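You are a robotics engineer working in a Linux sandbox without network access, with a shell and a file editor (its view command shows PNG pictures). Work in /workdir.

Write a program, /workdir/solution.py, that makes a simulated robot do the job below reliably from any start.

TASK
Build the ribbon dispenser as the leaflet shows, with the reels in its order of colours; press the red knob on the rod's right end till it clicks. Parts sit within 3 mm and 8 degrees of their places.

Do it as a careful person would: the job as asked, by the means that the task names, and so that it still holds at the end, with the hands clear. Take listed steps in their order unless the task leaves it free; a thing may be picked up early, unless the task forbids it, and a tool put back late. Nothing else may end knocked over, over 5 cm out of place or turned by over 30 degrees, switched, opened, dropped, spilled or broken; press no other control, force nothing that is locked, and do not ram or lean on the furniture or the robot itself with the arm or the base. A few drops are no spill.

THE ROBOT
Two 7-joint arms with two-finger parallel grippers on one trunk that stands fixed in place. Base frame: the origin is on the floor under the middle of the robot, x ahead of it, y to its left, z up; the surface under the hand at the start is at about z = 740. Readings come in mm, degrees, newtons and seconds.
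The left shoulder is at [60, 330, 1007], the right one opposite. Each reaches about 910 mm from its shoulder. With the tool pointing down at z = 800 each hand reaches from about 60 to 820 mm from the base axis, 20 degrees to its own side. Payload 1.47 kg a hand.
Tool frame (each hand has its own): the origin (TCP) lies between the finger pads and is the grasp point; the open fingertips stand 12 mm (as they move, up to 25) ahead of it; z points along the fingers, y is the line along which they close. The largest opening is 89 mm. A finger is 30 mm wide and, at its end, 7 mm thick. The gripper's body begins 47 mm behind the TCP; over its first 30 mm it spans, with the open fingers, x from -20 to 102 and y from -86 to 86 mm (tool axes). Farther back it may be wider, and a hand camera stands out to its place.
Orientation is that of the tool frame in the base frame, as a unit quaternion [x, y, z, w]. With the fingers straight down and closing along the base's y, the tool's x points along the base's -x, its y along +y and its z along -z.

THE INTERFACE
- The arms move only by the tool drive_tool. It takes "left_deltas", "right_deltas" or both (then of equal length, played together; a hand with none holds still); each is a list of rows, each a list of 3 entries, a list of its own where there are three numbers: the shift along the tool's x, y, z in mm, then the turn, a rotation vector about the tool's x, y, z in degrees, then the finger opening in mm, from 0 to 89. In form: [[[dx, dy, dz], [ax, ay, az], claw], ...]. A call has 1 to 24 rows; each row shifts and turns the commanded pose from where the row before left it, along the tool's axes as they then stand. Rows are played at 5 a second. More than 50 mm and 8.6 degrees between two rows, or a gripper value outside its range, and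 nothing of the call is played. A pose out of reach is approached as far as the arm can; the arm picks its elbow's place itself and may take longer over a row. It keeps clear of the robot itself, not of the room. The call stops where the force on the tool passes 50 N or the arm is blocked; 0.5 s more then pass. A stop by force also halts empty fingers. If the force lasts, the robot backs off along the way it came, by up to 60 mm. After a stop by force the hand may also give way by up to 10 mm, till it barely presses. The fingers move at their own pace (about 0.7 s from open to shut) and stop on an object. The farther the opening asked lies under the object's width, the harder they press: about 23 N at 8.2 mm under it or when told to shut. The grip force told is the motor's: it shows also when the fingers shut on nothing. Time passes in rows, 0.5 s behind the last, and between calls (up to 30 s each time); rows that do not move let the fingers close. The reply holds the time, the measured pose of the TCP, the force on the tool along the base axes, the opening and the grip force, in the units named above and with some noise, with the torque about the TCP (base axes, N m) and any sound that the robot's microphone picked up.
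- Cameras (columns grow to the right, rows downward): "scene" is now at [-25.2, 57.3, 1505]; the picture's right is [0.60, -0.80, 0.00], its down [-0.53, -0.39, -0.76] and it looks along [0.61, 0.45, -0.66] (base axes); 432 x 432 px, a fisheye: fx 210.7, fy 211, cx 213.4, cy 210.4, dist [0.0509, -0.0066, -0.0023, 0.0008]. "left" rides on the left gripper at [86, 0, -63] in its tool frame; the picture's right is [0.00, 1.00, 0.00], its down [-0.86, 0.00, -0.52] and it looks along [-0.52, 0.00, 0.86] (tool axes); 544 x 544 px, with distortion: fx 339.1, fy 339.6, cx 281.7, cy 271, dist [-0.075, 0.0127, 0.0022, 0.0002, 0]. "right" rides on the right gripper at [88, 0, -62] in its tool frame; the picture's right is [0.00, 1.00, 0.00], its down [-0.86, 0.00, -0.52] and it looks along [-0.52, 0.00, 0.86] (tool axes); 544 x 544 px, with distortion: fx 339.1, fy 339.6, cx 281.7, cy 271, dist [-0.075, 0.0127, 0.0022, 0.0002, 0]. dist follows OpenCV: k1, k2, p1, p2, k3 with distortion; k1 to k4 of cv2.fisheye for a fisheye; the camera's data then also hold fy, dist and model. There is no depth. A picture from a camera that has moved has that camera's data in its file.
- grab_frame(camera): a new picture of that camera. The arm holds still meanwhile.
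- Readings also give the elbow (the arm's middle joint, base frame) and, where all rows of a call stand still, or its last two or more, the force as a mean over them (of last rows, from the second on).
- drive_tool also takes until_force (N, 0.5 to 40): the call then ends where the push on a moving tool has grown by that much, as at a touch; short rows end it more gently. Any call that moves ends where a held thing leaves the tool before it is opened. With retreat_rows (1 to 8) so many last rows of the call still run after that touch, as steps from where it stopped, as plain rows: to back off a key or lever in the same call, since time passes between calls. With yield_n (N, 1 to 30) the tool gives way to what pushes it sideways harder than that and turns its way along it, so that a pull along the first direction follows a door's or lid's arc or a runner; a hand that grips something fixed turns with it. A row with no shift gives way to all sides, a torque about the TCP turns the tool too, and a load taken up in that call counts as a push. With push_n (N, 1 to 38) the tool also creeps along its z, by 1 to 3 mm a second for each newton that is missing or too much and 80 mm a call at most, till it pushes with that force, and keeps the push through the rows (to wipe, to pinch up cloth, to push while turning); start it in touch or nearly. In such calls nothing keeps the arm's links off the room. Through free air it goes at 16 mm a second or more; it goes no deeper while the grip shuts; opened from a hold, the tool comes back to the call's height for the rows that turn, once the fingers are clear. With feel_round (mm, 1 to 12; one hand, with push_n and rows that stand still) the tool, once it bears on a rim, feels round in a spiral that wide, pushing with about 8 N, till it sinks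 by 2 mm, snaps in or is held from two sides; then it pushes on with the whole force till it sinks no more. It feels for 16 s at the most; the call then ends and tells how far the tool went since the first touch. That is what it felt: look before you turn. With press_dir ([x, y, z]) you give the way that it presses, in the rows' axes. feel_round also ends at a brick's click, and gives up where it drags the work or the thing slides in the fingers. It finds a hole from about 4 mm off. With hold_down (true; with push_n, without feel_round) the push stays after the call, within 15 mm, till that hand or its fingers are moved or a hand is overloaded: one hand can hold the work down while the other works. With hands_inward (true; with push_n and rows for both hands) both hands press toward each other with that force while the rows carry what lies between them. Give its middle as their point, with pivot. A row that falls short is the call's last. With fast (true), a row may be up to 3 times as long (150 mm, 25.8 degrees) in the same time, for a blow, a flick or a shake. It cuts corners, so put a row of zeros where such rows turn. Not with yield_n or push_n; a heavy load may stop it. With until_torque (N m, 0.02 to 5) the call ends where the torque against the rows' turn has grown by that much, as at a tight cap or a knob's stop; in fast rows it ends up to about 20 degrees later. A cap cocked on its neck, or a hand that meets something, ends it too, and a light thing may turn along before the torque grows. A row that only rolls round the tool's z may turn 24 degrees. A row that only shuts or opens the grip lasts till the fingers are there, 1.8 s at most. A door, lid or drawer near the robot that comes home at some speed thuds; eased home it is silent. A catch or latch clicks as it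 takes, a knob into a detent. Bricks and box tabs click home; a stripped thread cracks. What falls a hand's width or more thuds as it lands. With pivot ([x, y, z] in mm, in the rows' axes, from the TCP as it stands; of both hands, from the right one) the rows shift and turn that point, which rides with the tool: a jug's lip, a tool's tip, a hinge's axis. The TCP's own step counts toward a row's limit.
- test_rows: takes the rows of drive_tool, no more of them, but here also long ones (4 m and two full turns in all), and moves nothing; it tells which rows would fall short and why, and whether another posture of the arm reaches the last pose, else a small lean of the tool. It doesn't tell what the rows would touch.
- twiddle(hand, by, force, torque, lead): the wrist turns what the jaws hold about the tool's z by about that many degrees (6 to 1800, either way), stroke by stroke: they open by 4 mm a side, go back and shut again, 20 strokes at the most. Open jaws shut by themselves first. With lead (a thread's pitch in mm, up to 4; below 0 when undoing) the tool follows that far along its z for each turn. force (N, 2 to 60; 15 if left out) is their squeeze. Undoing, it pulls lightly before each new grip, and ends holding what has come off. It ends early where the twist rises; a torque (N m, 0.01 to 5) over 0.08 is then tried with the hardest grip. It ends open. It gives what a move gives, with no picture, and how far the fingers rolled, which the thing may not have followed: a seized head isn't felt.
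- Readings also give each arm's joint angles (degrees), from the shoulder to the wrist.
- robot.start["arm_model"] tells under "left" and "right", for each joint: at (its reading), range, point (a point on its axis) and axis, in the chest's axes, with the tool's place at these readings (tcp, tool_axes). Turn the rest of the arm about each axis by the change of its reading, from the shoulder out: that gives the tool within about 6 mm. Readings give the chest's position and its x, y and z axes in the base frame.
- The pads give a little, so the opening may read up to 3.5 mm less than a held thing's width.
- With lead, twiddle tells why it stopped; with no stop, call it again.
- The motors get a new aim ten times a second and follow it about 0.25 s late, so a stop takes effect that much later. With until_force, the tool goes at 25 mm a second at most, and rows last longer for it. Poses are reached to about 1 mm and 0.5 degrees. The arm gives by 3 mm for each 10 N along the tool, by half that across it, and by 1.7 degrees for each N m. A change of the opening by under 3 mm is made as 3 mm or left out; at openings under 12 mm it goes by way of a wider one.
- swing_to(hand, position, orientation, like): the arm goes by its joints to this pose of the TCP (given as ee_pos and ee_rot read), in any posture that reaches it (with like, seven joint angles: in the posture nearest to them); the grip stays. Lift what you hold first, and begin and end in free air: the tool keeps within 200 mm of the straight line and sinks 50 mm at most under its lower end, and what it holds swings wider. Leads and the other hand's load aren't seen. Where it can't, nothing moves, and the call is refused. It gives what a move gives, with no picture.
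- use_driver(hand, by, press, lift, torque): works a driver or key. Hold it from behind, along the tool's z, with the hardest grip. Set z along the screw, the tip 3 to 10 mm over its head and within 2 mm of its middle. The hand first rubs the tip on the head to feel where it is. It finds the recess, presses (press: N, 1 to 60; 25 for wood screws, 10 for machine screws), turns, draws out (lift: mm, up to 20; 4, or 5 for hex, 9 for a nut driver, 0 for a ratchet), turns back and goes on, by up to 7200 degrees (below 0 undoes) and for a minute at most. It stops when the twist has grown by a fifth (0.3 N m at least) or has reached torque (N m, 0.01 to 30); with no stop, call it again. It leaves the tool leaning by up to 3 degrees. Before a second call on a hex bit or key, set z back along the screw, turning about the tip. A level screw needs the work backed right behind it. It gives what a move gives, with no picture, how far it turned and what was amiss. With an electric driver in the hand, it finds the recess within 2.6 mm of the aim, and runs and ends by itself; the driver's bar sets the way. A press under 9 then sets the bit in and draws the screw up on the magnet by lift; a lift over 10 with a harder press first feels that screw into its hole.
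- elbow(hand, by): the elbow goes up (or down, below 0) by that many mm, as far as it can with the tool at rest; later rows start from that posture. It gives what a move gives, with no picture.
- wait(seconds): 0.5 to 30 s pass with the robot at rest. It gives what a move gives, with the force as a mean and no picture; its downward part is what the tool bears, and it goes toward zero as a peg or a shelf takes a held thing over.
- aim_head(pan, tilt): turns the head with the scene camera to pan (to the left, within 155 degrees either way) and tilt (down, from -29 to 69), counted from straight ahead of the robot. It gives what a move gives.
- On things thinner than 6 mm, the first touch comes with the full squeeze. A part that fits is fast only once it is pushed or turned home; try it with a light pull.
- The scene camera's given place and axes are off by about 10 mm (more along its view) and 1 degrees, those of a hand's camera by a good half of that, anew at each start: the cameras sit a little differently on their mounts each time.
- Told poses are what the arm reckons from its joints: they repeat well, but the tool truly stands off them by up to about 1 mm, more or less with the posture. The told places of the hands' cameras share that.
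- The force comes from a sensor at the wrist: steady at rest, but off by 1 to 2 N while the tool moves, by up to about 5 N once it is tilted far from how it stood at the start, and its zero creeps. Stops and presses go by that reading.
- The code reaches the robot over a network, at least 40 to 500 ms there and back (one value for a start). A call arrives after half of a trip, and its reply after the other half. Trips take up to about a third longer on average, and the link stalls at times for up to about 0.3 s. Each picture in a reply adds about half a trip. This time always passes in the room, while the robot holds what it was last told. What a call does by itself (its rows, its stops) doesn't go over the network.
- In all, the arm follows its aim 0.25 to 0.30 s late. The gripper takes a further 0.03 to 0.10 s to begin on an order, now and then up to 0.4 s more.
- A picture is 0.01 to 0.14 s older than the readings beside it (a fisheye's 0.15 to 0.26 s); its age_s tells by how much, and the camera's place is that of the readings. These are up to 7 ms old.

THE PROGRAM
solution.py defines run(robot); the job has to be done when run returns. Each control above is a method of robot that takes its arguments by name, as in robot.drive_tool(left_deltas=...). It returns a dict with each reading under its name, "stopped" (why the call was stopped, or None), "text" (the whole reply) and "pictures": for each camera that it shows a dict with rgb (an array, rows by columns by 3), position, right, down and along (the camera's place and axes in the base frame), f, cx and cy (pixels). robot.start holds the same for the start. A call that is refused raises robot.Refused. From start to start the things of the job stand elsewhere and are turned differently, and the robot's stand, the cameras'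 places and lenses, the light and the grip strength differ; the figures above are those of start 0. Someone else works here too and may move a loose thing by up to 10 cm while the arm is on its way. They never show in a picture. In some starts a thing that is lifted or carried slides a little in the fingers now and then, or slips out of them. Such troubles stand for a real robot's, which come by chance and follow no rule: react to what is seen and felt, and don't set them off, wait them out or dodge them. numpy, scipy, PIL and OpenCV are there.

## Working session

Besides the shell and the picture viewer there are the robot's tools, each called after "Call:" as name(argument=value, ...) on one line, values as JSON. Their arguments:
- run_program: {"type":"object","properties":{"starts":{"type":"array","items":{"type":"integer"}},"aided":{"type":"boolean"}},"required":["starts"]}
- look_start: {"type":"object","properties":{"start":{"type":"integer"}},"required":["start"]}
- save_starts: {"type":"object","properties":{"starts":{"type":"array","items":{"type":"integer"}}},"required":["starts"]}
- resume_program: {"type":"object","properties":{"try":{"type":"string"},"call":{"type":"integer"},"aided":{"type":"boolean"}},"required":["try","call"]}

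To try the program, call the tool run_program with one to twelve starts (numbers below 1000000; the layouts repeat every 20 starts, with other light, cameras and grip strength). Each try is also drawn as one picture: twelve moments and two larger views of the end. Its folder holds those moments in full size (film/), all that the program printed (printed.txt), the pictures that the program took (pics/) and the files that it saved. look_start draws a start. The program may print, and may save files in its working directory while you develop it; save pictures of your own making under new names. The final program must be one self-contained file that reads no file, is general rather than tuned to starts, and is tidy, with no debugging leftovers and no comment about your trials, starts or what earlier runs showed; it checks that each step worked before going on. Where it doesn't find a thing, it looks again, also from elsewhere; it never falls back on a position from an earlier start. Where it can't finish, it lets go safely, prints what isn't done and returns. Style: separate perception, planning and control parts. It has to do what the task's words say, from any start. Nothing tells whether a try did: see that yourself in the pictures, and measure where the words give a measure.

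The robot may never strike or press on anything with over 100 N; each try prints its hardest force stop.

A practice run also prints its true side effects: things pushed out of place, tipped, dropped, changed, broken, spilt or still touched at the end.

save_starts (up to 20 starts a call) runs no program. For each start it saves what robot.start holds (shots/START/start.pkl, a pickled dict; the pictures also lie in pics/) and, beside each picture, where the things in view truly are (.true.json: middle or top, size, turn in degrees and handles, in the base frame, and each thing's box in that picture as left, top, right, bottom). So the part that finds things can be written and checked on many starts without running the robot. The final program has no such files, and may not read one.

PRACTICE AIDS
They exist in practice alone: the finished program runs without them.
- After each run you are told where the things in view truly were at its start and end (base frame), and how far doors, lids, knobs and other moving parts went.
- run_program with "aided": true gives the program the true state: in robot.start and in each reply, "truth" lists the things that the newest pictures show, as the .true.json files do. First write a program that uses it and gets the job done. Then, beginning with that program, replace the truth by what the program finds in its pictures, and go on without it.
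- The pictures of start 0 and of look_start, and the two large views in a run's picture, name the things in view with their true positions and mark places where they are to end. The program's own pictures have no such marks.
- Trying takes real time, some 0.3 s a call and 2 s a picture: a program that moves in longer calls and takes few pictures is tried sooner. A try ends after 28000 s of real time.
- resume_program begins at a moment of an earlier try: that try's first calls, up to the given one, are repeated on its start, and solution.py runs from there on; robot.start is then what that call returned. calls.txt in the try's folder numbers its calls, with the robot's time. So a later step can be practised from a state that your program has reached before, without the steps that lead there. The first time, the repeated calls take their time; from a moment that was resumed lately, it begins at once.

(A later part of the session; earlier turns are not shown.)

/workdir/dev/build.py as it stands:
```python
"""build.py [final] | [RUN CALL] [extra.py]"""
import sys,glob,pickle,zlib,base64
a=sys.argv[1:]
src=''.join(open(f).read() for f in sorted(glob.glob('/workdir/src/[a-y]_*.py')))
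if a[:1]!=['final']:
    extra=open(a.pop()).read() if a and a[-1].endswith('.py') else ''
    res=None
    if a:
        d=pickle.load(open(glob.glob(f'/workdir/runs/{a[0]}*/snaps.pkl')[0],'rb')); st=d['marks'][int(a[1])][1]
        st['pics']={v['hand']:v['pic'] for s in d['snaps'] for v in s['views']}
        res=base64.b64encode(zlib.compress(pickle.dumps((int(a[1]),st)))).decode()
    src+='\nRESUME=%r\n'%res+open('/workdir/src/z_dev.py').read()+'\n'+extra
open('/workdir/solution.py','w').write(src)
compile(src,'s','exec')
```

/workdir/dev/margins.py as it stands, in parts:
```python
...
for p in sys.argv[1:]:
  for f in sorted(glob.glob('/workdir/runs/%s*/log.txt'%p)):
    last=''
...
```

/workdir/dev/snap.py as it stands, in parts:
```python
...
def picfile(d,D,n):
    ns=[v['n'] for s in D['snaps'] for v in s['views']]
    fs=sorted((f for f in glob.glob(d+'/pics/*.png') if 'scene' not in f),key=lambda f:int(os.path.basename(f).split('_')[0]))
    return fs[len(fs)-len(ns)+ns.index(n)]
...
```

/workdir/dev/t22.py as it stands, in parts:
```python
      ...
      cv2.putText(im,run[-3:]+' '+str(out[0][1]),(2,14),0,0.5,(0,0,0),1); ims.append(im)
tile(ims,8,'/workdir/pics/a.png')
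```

View /workdir/runs/031_start128/film.png

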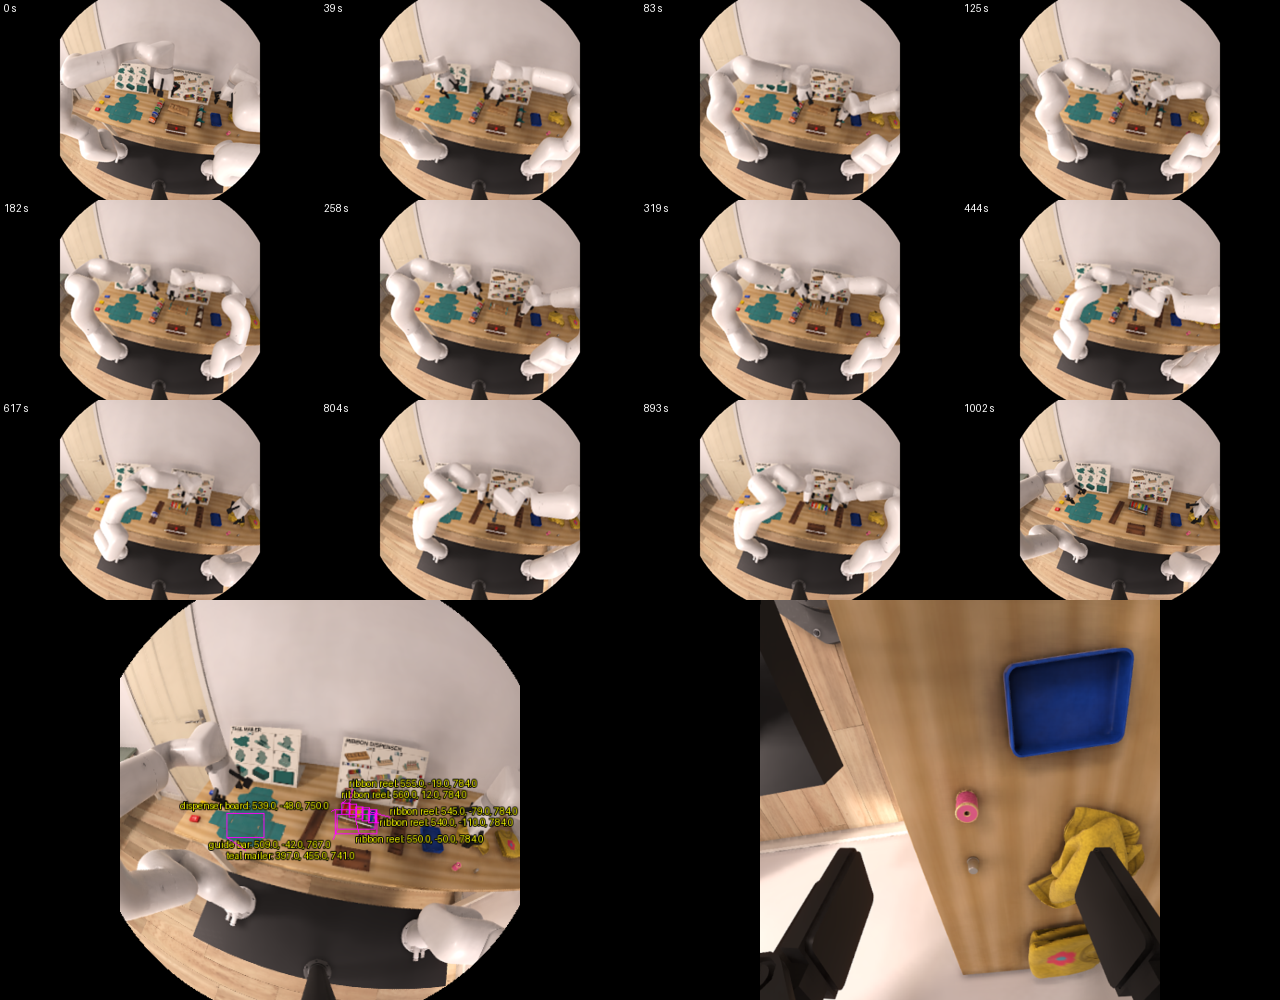

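```bash
cd /workdir; cat > dev/ends2.py <<'E'
# ends2.py RUNPREFIX: the last two hand pictures of each run (no logs needed), cropped about the vivid reels
import sys,glob,os,cv2,numpy as np
from PIL import Image
ims=[]
for d in sorted(glob.glob('/workdir/runs/%s*'%sys.argv[1])):
    fs=sorted((f for f in glob.glob(d+'/pics/*.png') if 'scene' not in f),key=lambda f:int(os.path.basename(f).split('_')[0]))
    for f in fs[-2:]:
        rgb=np.array(Image.open(f).convert('RGB'))[::-1,::-1]
        h=cv2.cvtColor(np.ascontiguousarray(rgb),cv2.COLOR_RGB2HSV)
        m=((h[...,0]>45)&(h[...,0]<78)&(h[...,1]>110)&(h[...,2]>50)).astype(np.float32)
        m=cv2.blur(m,(15,15)); y,x=np.unravel_index(m.argmax(),m.shape)
        x=int(np.clip(x-30,160,544-160)); y=int(np.clip(y+15,120,544-120))
        im=np.ascontiguousarray(rgb[y-120:y+120,x-160:x+160]); cv2.putText(im,os.path.basename(d)[4:],(3,14),0,0.45,(255,255,255)); ims.append(im)
while len(ims)%4: ims.append(np.zeros_like(ims[0]))
Image.fromarray(np.vstack([np.hstack(ims[i:i+4]) for i in range(0,len(ims),4)])).save('/workdir/pics/a.png')
E
python3 dev/ends2.py 031; for r in runs/031_*; do echo "$r $(ls $r/pics/*.png | wc -l) pics; $(awk '{print $4}' $r/calls.txt | sort | uniq -c | tr '\n' ' ')"; done
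```

```text
runs/031_start120 126 pics;     294 drive_tool       6 elbow     123 grab_frame      59 test_rows 
runs/031_start121 126 pics;     300 drive_tool       7 elbow     123 grab_frame      56 test_rows 
runs/031_start122 144 pics;     341 drive_tool      11 elbow     141 grab_frame      69 test_rows 
runs/031_start123 126 pics;     287 drive_tool      19 elbow     123 grab_frame      57 test_rows 
runs/031_start124 131 pics;     301 drive_tool      10 elbow     128 grab_frame      60 test_rows 
runs/031_start125 146 pics;     345 drive_tool      12 elbow     143 grab_frame      70 test_rows 
runs/031_start126 126 pics;     303 drive_tool       9 elbow     123 grab_frame      55 test_rows 
runs/031_start127 139 pics;     323 drive_tool      11 elbow     136 grab_frame      64 test_rows 
runs/031_start128 122 pics;     280 drive_tool      10 elbow     119 grab_frame      54 test_rows 
runs/031_start129 136 pics;     312 drive_tool       8 elbow     133 grab_frame      63 test_rows 
```

View /workdir/pics/a.png

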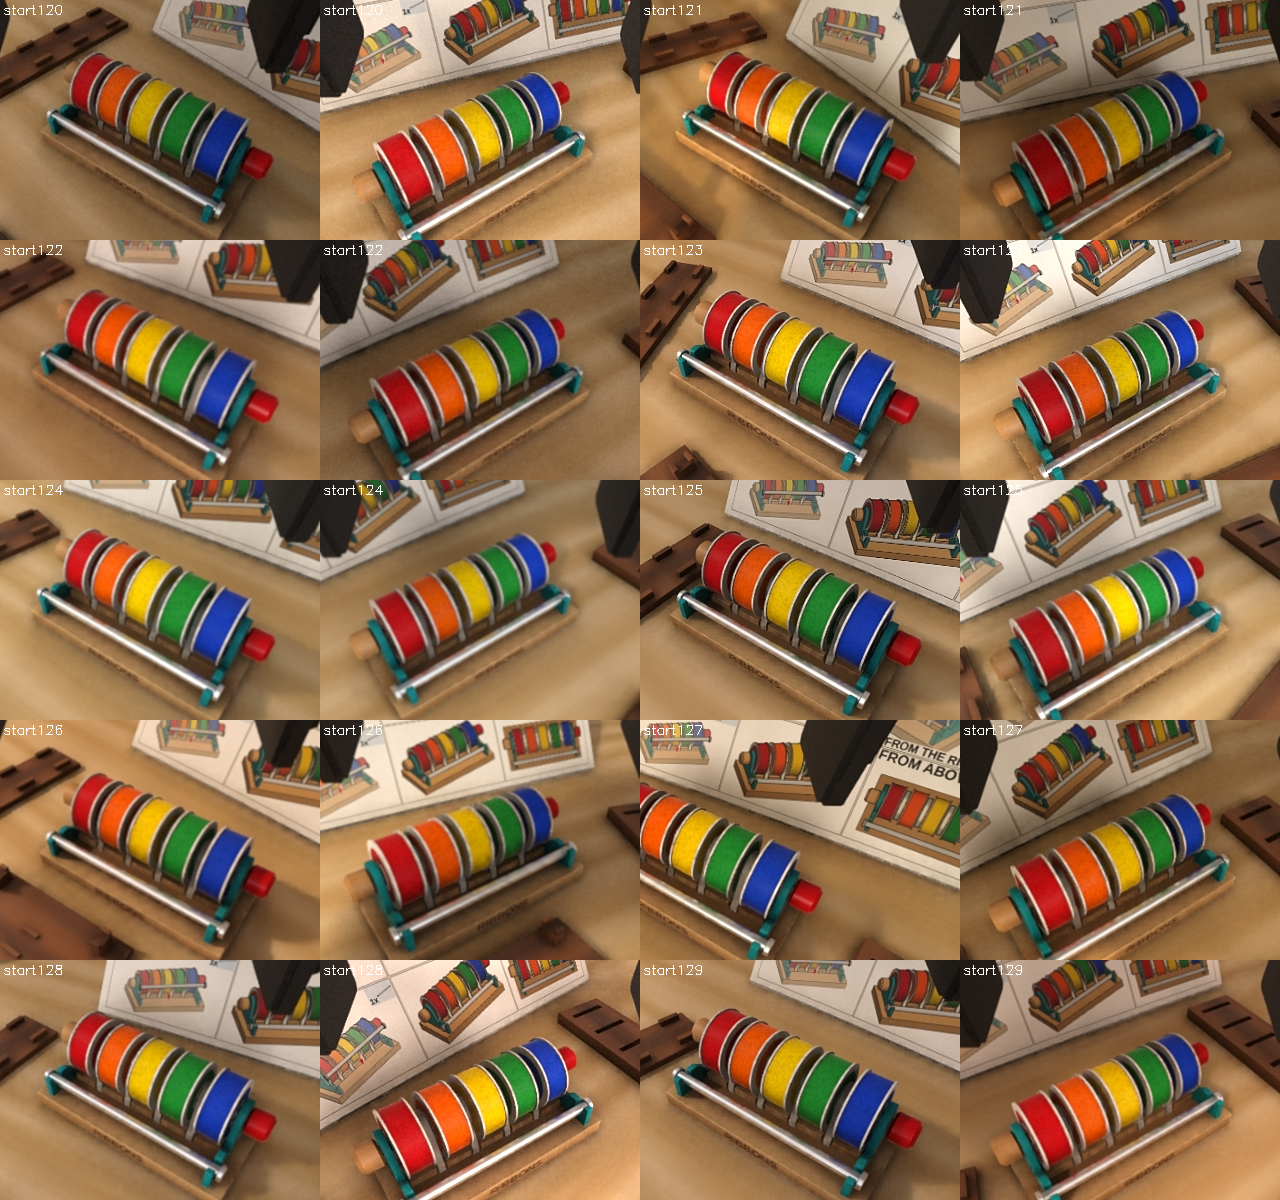

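```bash
cd /workdir; sed -n 1,30p src/b_models.py; sed -n 150,262p src/b_models.py; f=$(ls runs/031_start122/pics/*.json | sed -n 20p); echo $f; cat $f | head -c 900; for r in runs/02[689]_*; do s=${r##*start}; echo "$((s%20)) $r $(tail -1 $r/calls.txt | cut -d' ' -f1) slips:$(grep -cE 'SLIP|SWING' $r/log.txt) handon:$(grep -c '== hand_on' $r/log.txt) recover:$(grep -c '== recover' $r/log.txt) search:$(grep -c '== search' $r/log.txt)"; done | sort -n
```

```text
# ---------------------------------------------------------------------------
# Models: the shapes of the things, and of the hand
# ---------------------------------------------------------------------------

PITCH = 31.0          # from slot to slot on the board
SLOT_Y = 11.0         # the slots lie this far behind the board's middle
SLOT_FLOOR = 4.0
BOARD_TOP = 14.0
RIB_TOP = 21.0
AXLE_Z = 44.0         # the rod's height over the table
CHEEK_FACE = 80.5     # the cheeks' outer faces, from the board's middle
BAR_Y, BAR_Z = -31.0, 27.0
ROD_HALF = 96.5
ROD_NECK = -79.5      # where the rod's head meets its shaft
KNOB_HALF = 9.5
FINGER_HALF = 16.0    # half a finger's width


class Box:
    """A box between two corners, given in the frame pose."""

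    def __init__(self, low, high, pose=np.eye(4)):
        self.low, self.high = np.minimum(low, high).astype(float), np.maximum(low, high).astype(float)
        self.pose = pose

    def at(self, pose, margin=0.0):
        return Box(self.low - margin, self.high + margin, pose @ self.pose)

    angle = np.linspace(first, np.pi - first, 25)
    arc = np.column_stack([14 * np.cos(angle), 40 + 14 * np.sin(angle)])
    rest = [(-22, 14), (-22, 0)]
    boxes = [Box([-3, -22, 0], [3, 22, 24]), Box([-3, -19, 24], [3, 19, 36]), Box([-3, -15, 36], [3, 15, 54])]
    if arm:
        rest = [(-19.8, 21.7), (-29.5, 29.3), (-37.4, 29.3), (-37.4, 19), (-46.6, 19), (-46.6, 29.3),
                (-52, 29.3), (-52, 10.6), (-22, 10.6), (-22, 0)]
        boxes.append(Box([-3, -52, 10.6], [3, -19, 29.3]))
    corners = [arc[-1], *rest, (22, 0), (22, 14), arc[0]]
    creases = [[(-2.9, *corner), (2.9, *corner)] for corner in rest[1:] + [(22, 0)]]
    for x in (-2.9, 2.9):
        creases += [[(x, *a), (x, *b)] for a, b in zip(corners, corners[1:])]
        creases += [np.column_stack([np.full(len(arc), x), arc]), circle(x, 5, 40)]
    face = np.zeros((560, 760), np.uint8)
    cv2.fillPoly(face, [np.round((np.vstack([arc, corners[1:-1]]) + [53, 1]) * 10).astype(np.int32)], 1)
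    cv2.circle(face, (530, 410), 50, 0, -1)
    face = cv2.erode(face, np.ones((5, 5))) > 0

    def solid(x, y, z):
        row, column = np.clip(z * 10 + 10.5, 0, 559).astype(int), np.clip(y * 10 + 530.5, 0, 759).astype(int)
        return face[row, column] & (np.abs(x) < 2.8)

    return Shape(creases, solid, boxes)


def round_shape(profile, rings, flanks, boxes, bore=0.0):
    """A shape that is round about x; profile and rings are pairs of x and radius."""
    xs, radii = np.array(profile, float).T

    def solid(x, y, z):
        radius = np.hypot(y, z)
        return (radius < np.interp(x, xs, radii) - 0.12) & (radius >= bore) & (x > xs[0] + 0.1) & (x < xs[-1] - 0.1)

    return Shape([circle(*ring) for ring in rings], solid, [Box([a, -r, -r], [b, r, r]) for a, b, r in boxes], flanks)


def reel_shape():
    profile = [(-11, 28), (-9.5, 28), (-9.49, 26.5), (9.49, 26.5), (9.5, 28), (11, 28)]
    rings = [(x, r) for x in (-11, 11) for r in (28, 22, 12, 7)] + profile[2:4]
    shape = round_shape(profile, rings, [profile[2:4]], [(-11, 11, 28)], bore=7.1)
    shape.boxes = [Box([-11, -y, -z], [11, y, z]) for y, z in ((28, 10), (26, 20), (20, 26), (10, 28))]
    shape.skin = np.vstack([circle(x, 28)[::3] for x in (-11, 0, 11)])
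    return shape


def rod_shape():
    """The head lies toward -x."""
    profile = [(-96.5, 8), (-93.5, 11), (-81, 11), (ROD_NECK, 9.5), (ROD_NECK + 0.01, 4), (94, 4), (ROD_HALF, 2)]
    return round_shape(profile, profile, [profile[i:i + 2] for i in (0, 1, 4, 5)],
                       [(-ROD_HALF, ROD_NECK, 11), (ROD_NECK, ROD_HALF, 4)])


def knob_shape():
    """The bore opens toward -x."""
    profile = [(-KNOB_HALF, 9), (-7.5, 11), (6.5, 11), (KNOB_HALF, 8)]
    return round_shape(profile, profile + [(-KNOB_HALF, 5.2)], [profile[1:3], profile[2:4]],
                       [(-KNOB_HALF, KNOB_HALF, 11)])


def bar_shape():
    profile = [(-86.5, 6.5), (-83.5, 6.5), (-83.49, 3.8), (83.49, 3.8), (83.5, 6.5), (86.5, 6.5)]
    return round_shape(profile, profile[:2] + profile[4:], [profile[i:i + 2] for i in (0, 2, 4)],
                       [(-86.5, -83.5, 6.5), (-83.5, 83.5, 4), (83.5, 86.5, 6.5)])


def fingers_shape():
    """The dark outline that the open fingers show to their own camera, in the tool frame."""
    creases, boxes = [], []
    for side in (-1, 1):
        inner, outer = 45.2 * side, 52.1 * side
        creases += [[(-16, inner, 7.7), (-16, inner, -21.9)], [(-12, inner, 11.7), (12, inner, 11.7)],
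                    [(16, outer, 8.1), (16, outer, -3.9)], [(14, 47.2 * side, 12.3), (14, 50.7 * side, 12.3)]]
        boxes.append(Box([-16, inner, -30], [16, outer, 12.3]))
    return Shape(creases, lambda x, y, z: np.zeros(np.shape(x), bool), boxes)


SHAPES = {
    "board": board_shape(),
    "reel holder": holder_shape(128, 28, 8, [Box([-122, -24, 8], [122, 24, 15])]),
    "plate holder": holder_shape(112, 32, 14, []),
    "rod holder": holder_shape(75, 45, 8, [Box([x, y, 8], [x + 12, y + 18, 25]) for x in (-63, 51) for y in (-41, 23)]),
    "cheek": plate_shape(arm=True),
    "divider": plate_shape(arm=False),
    "reel": reel_shape(),
    "rod": rod_shape(),
    "knob": knob_shape(),
    "bar": bar_shape(),
    "fingers": fingers_shape(),
}

LEAFLET = Box([-214, -50, -90], [214, 310, 2])      # a leaflet and its stand: y runs up the sheet, z out of it
SPACING = {"board": PITCH, "reel holder": 54.0, "plate holder": 37.6}
# The seats of each holder: the kinds of part that a seat may hold, and the seat's place.
SEATS = {
    "reel holder": [(("reel",), shift(SPACING["reel holder"] * (i - 2), 0, 38)) for i in range(5)],
    "plate holder": [(("divider", "cheek"), shift(SPACING["plate holder"] * (i - 2.5), 0, 4)) for i in range(6)],
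    "rod holder": [(("rod",), shift(-2, 32, 24)), (("knob",), shift(0, 0, 19)), (("bar",), shift(0, -32, 24))],
}


def places():
    """Where the parts belong on the board: the slots and the bays from left to right, then rod, knob and bar."""
    return ([shift(PITCH * (i - 2.5), SLOT_Y, SLOT_FLOOR) for i in range(6)],
            [shift(PITCH * (i - 2), SLOT_Y, AXLE_Z) for i in range(5)],
            shift(-CHEEK_FACE - 1 - ROD_NECK, SLOT_Y, AXLE_Z), shift(CHEEK_FACE + KNOB_HALF + 1, SLOT_Y, AXLE_Z),
            shift(0, BAR_Y, BAR_Z))


SLOTS, BAYS, ROD_PLACE, KNOB_PLACE, BAR_PLACE = places()
ALL_PLACES = {"cheek": SLOTS[::5], "divider": SLOTS[1:5], "reel": BAYS, "rod": [ROD_PLACE], "knob": [KNOB_PLACE],
              "bar": [BAR_PLACE]}


runs/031_start122/pics/073_right.json
{"position": [311.4, -121.0, 856.6], "right": [0.9855, -0.1683, -0.0238], "down": [-0.1318, -0.8453, 0.5179], "along": [-0.1073, -0.5072, -0.8551], "f": 339.1, "cx": 281.7, "cy": 271.0, "fy": 339.6, "dist": [-0.075, 0.0127, 0.0022, 0.0002, 0], "model": "radial", "age_s": 0.052}0 runs/029_start100 479 slips:0 handon:0 recover:0 search:0
1 runs/029_start101 969 slips:1 handon:2 recover:11 search:6
2 runs/026_start62 486 slips:0 handon:0 recover:0 search:0
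2 runs/029_start102 492 slips:0 handon:0 recover:0 search:0
3 runs/029_start103 473 slips:0 handon:0 recover:0 search:0
4 runs/029_start104 478 slips:0 handon:0 recover:0 search:0
5 runs/026_start65 479 slips:0 handon:0 recover:0 search:0
5 runs/029_start105 489 slips:0 handon:0 recover:0 search:0
6 runs/026_start66 483 slips:0 handon:0 recover:0 search:0
6 runs/029_start106 494 slips:0 handon:0 recover:0 search:0
7 runs/026_start67 588 slips:1 handon:2 recover:4 search:1
7 runs/029_start107 496 slips:0 handon:0 recover:0 search:0
8 runs/026_start68 512 slips:0 handon:0 recover:0 search:0
8 runs/028_start88 465 slips:0 handon:0 recover:0 search:0
8 runs/029_start108 476 slips:0 handon:0 recover:0 search:0
9 runs/026_start69 476 slips:0 handon:0 recover:0 search:0
9 runs/028_start89 487 slips:0 handon:0 recover:0 search:0
9 runs/029_start109 477 slips:0 handon:0 recover:0 search:0
10 runs/026_start70 483 slips:0 handon:0 recover:0 search:0
10 runs/028_start90 444 slips:0 handon:0 recover:1 search:0
10 runs/029_start90 645 slips:1 handon:2 recover:5 search:0
11 runs/026_start71 475 slips:0 handon:0 recover:0 search:0
11 runs/028_start91 488 slips:0 handon:0 recover:0 search:0
12 runs/026_start72 477 slips:0 handon:0 recover:0 search:0
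12 runs/028_start92 459 slips:0 handon:0 recover:0 search:0
13 runs/026_start73 533 slips:1 handon:1 recover:2 search:0
13 runs/028_start93 490 slips:0 handon:0 recover:0 search:0
14 runs/026_start74 507 slips:1 handon:0 recover:1 search:1
14 runs/028_start94 483 slips:0 handon:0 recover:0 search:0
15 runs/026_start75 497 slips:0 handon:0 recover:0 search:0
15 runs/028_start95 580 slips:0 handon:0 recover:1 search:0
15 runs/029_start95 485 slips:0 handon:0 recover:0 search:0
16 runs/028_start96 492 slips:0 handon:0 recover:0 search:0
17 runs/028_start97 488 slips:0 handon:0 recover:0 search:0
18 runs/028_start98 617 slips:1 handon:1 recover:3 search:0
19 runs/028_start99 531 slips:1 handon:0 recover:1 search:0
```

```bash
cd /workdir; cat > dev/sheet.py <<'E'
# sheet.py RUN from to size: contact sheet of the hand pictures
import sys,glob,os,cv2,numpy as np
from PIL import Image
d=glob.glob('/workdir/runs/%s*'%sys.argv[1])[0]; a,b,s=map(int,sys.argv[2:5]); out=sys.argv[5] if len(sys.argv)>5 else 'a'
fs=sorted((f for f in glob.glob(d+'/pics/*.png') if 'scene' not in f),key=lambda f:int(os.path.basename(f).split('_')[0]))
ims=[]
for f in fs:
    n=int(os.path.basename(f).split('_')[0])
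    if a<=n<=b:
        im=cv2.resize(np.ascontiguousarray(np.array(Image.open(f).convert('RGB'))[::-1,::-1]),(s,s),interpolation=cv2.INTER_AREA)
        cv2.putText(im,os.path.basename(f)[:5].replace('_',''),(2,s-4),0,0.4,(255,255,255)); ims.append(im)
c=1560//s
while len(ims)%c: ims.append(np.zeros_like(ims[0]))
Image.fromarray(np.vstack([np.hstack(ims[i:i+c]) for i in range(0,len(ims),c)])).save('/workdir/pics/%s.png'%out)
E
python3 dev/sheet.py 031_start122 40 999 120 a; python3 dev/sheet.py 031_start125 40 999 120 b
```

```text
(no output)
```

View /workdir/pics/a.png

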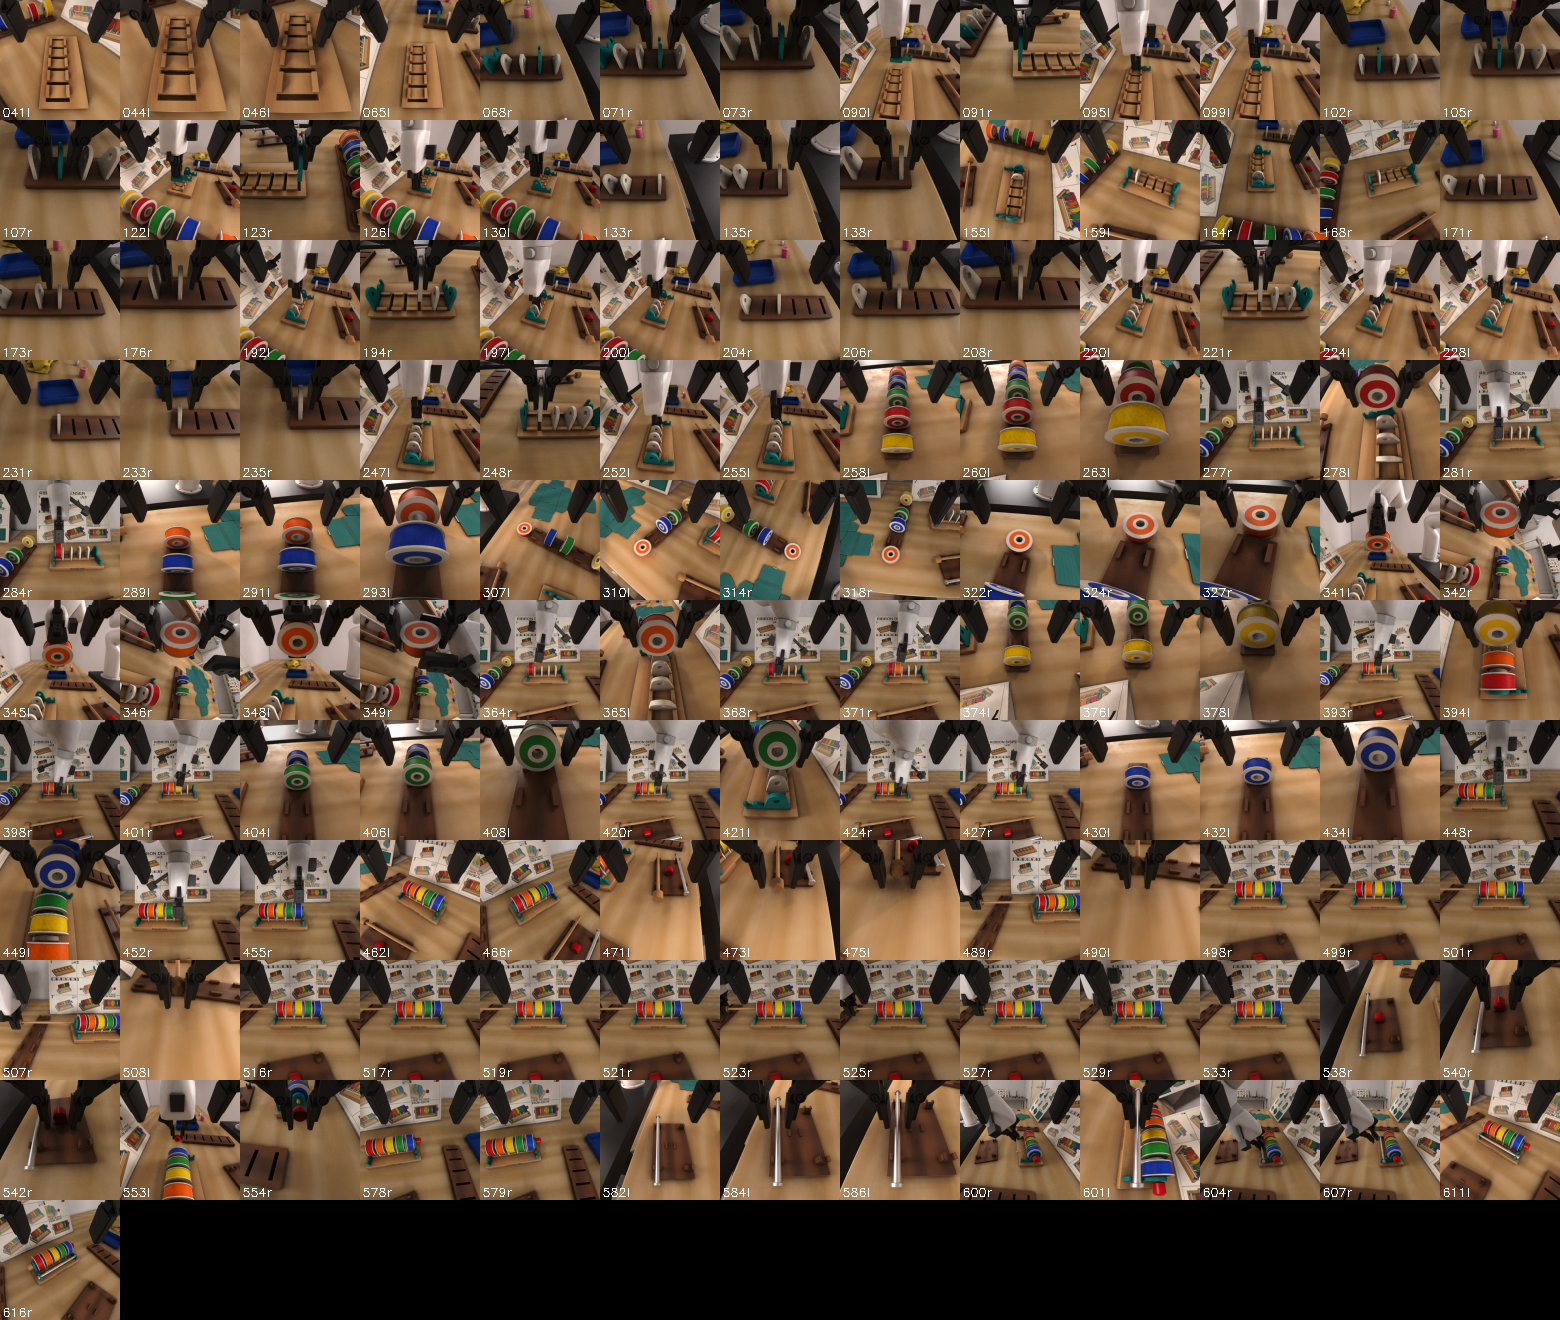

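View /workdir/pics/b.png

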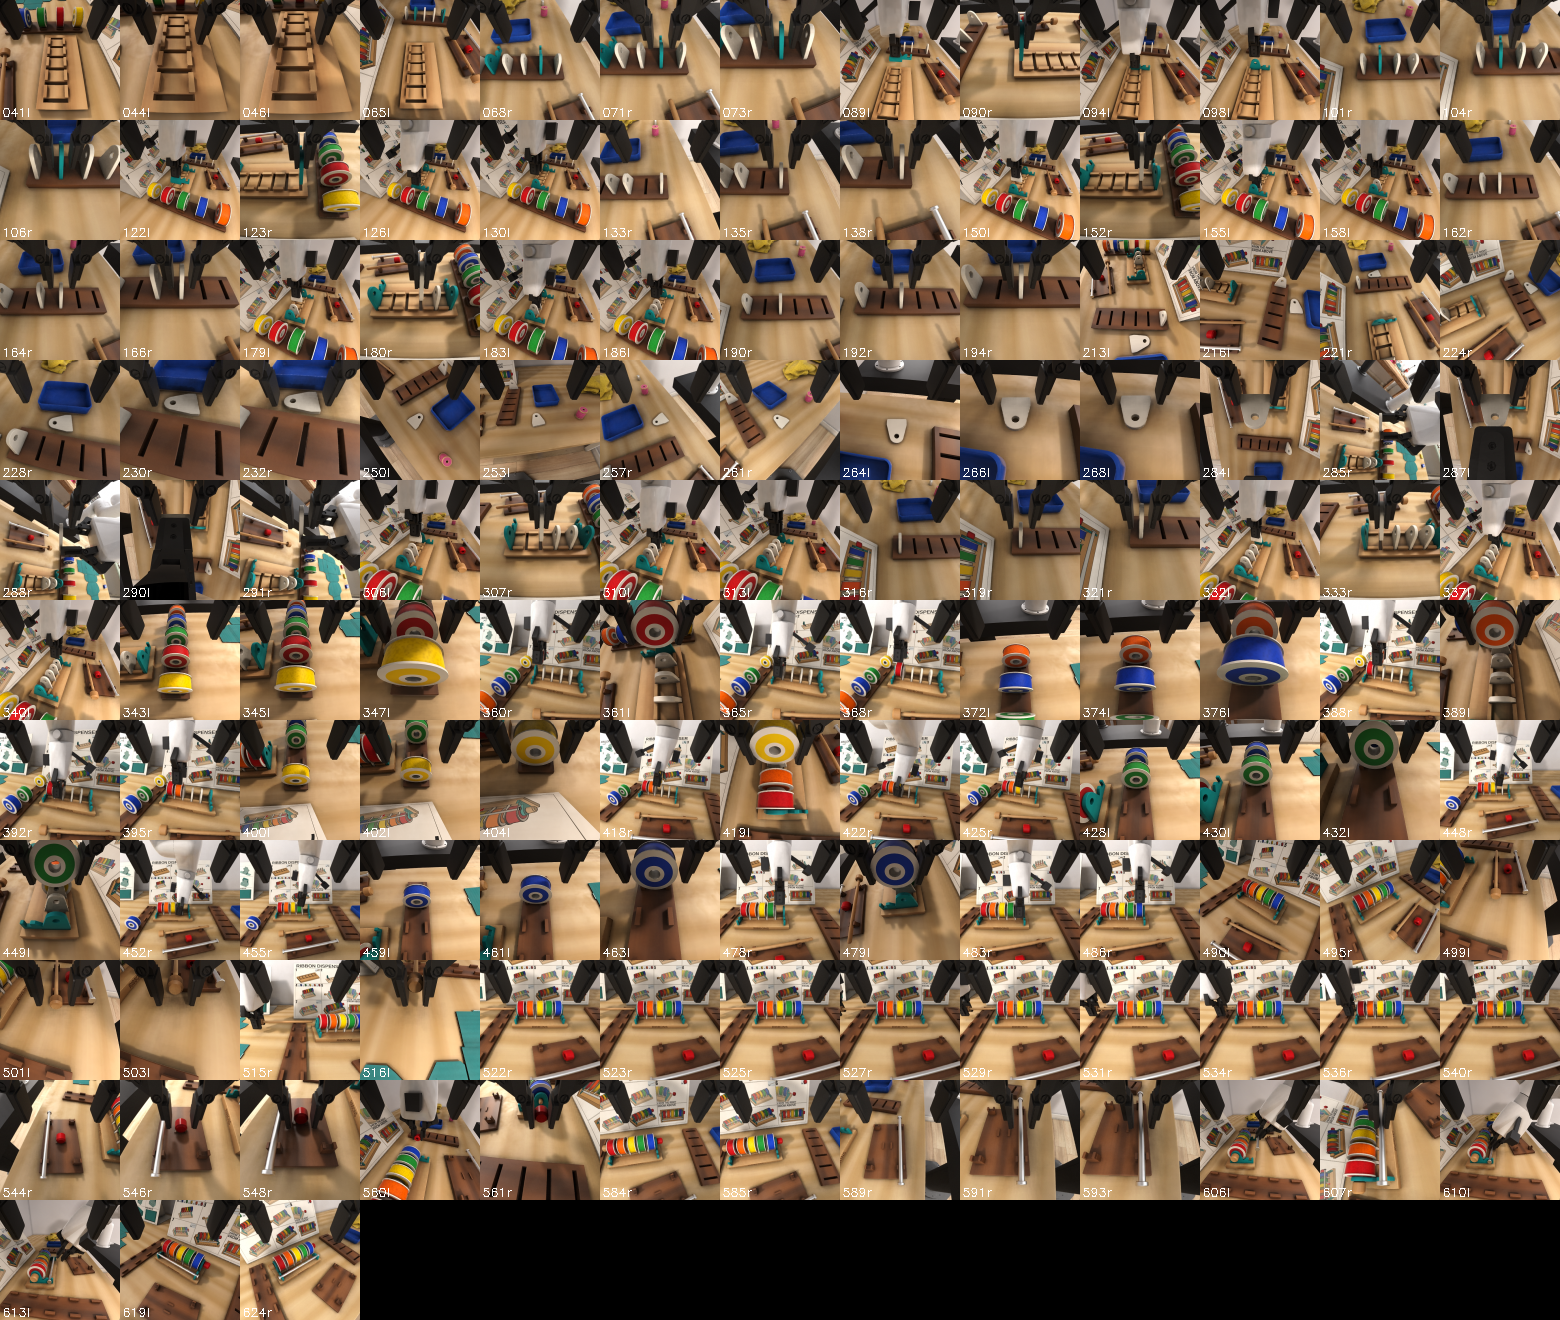

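```bash
cd /workdir; python3 dev/build.py
```

```text
(no output)
```

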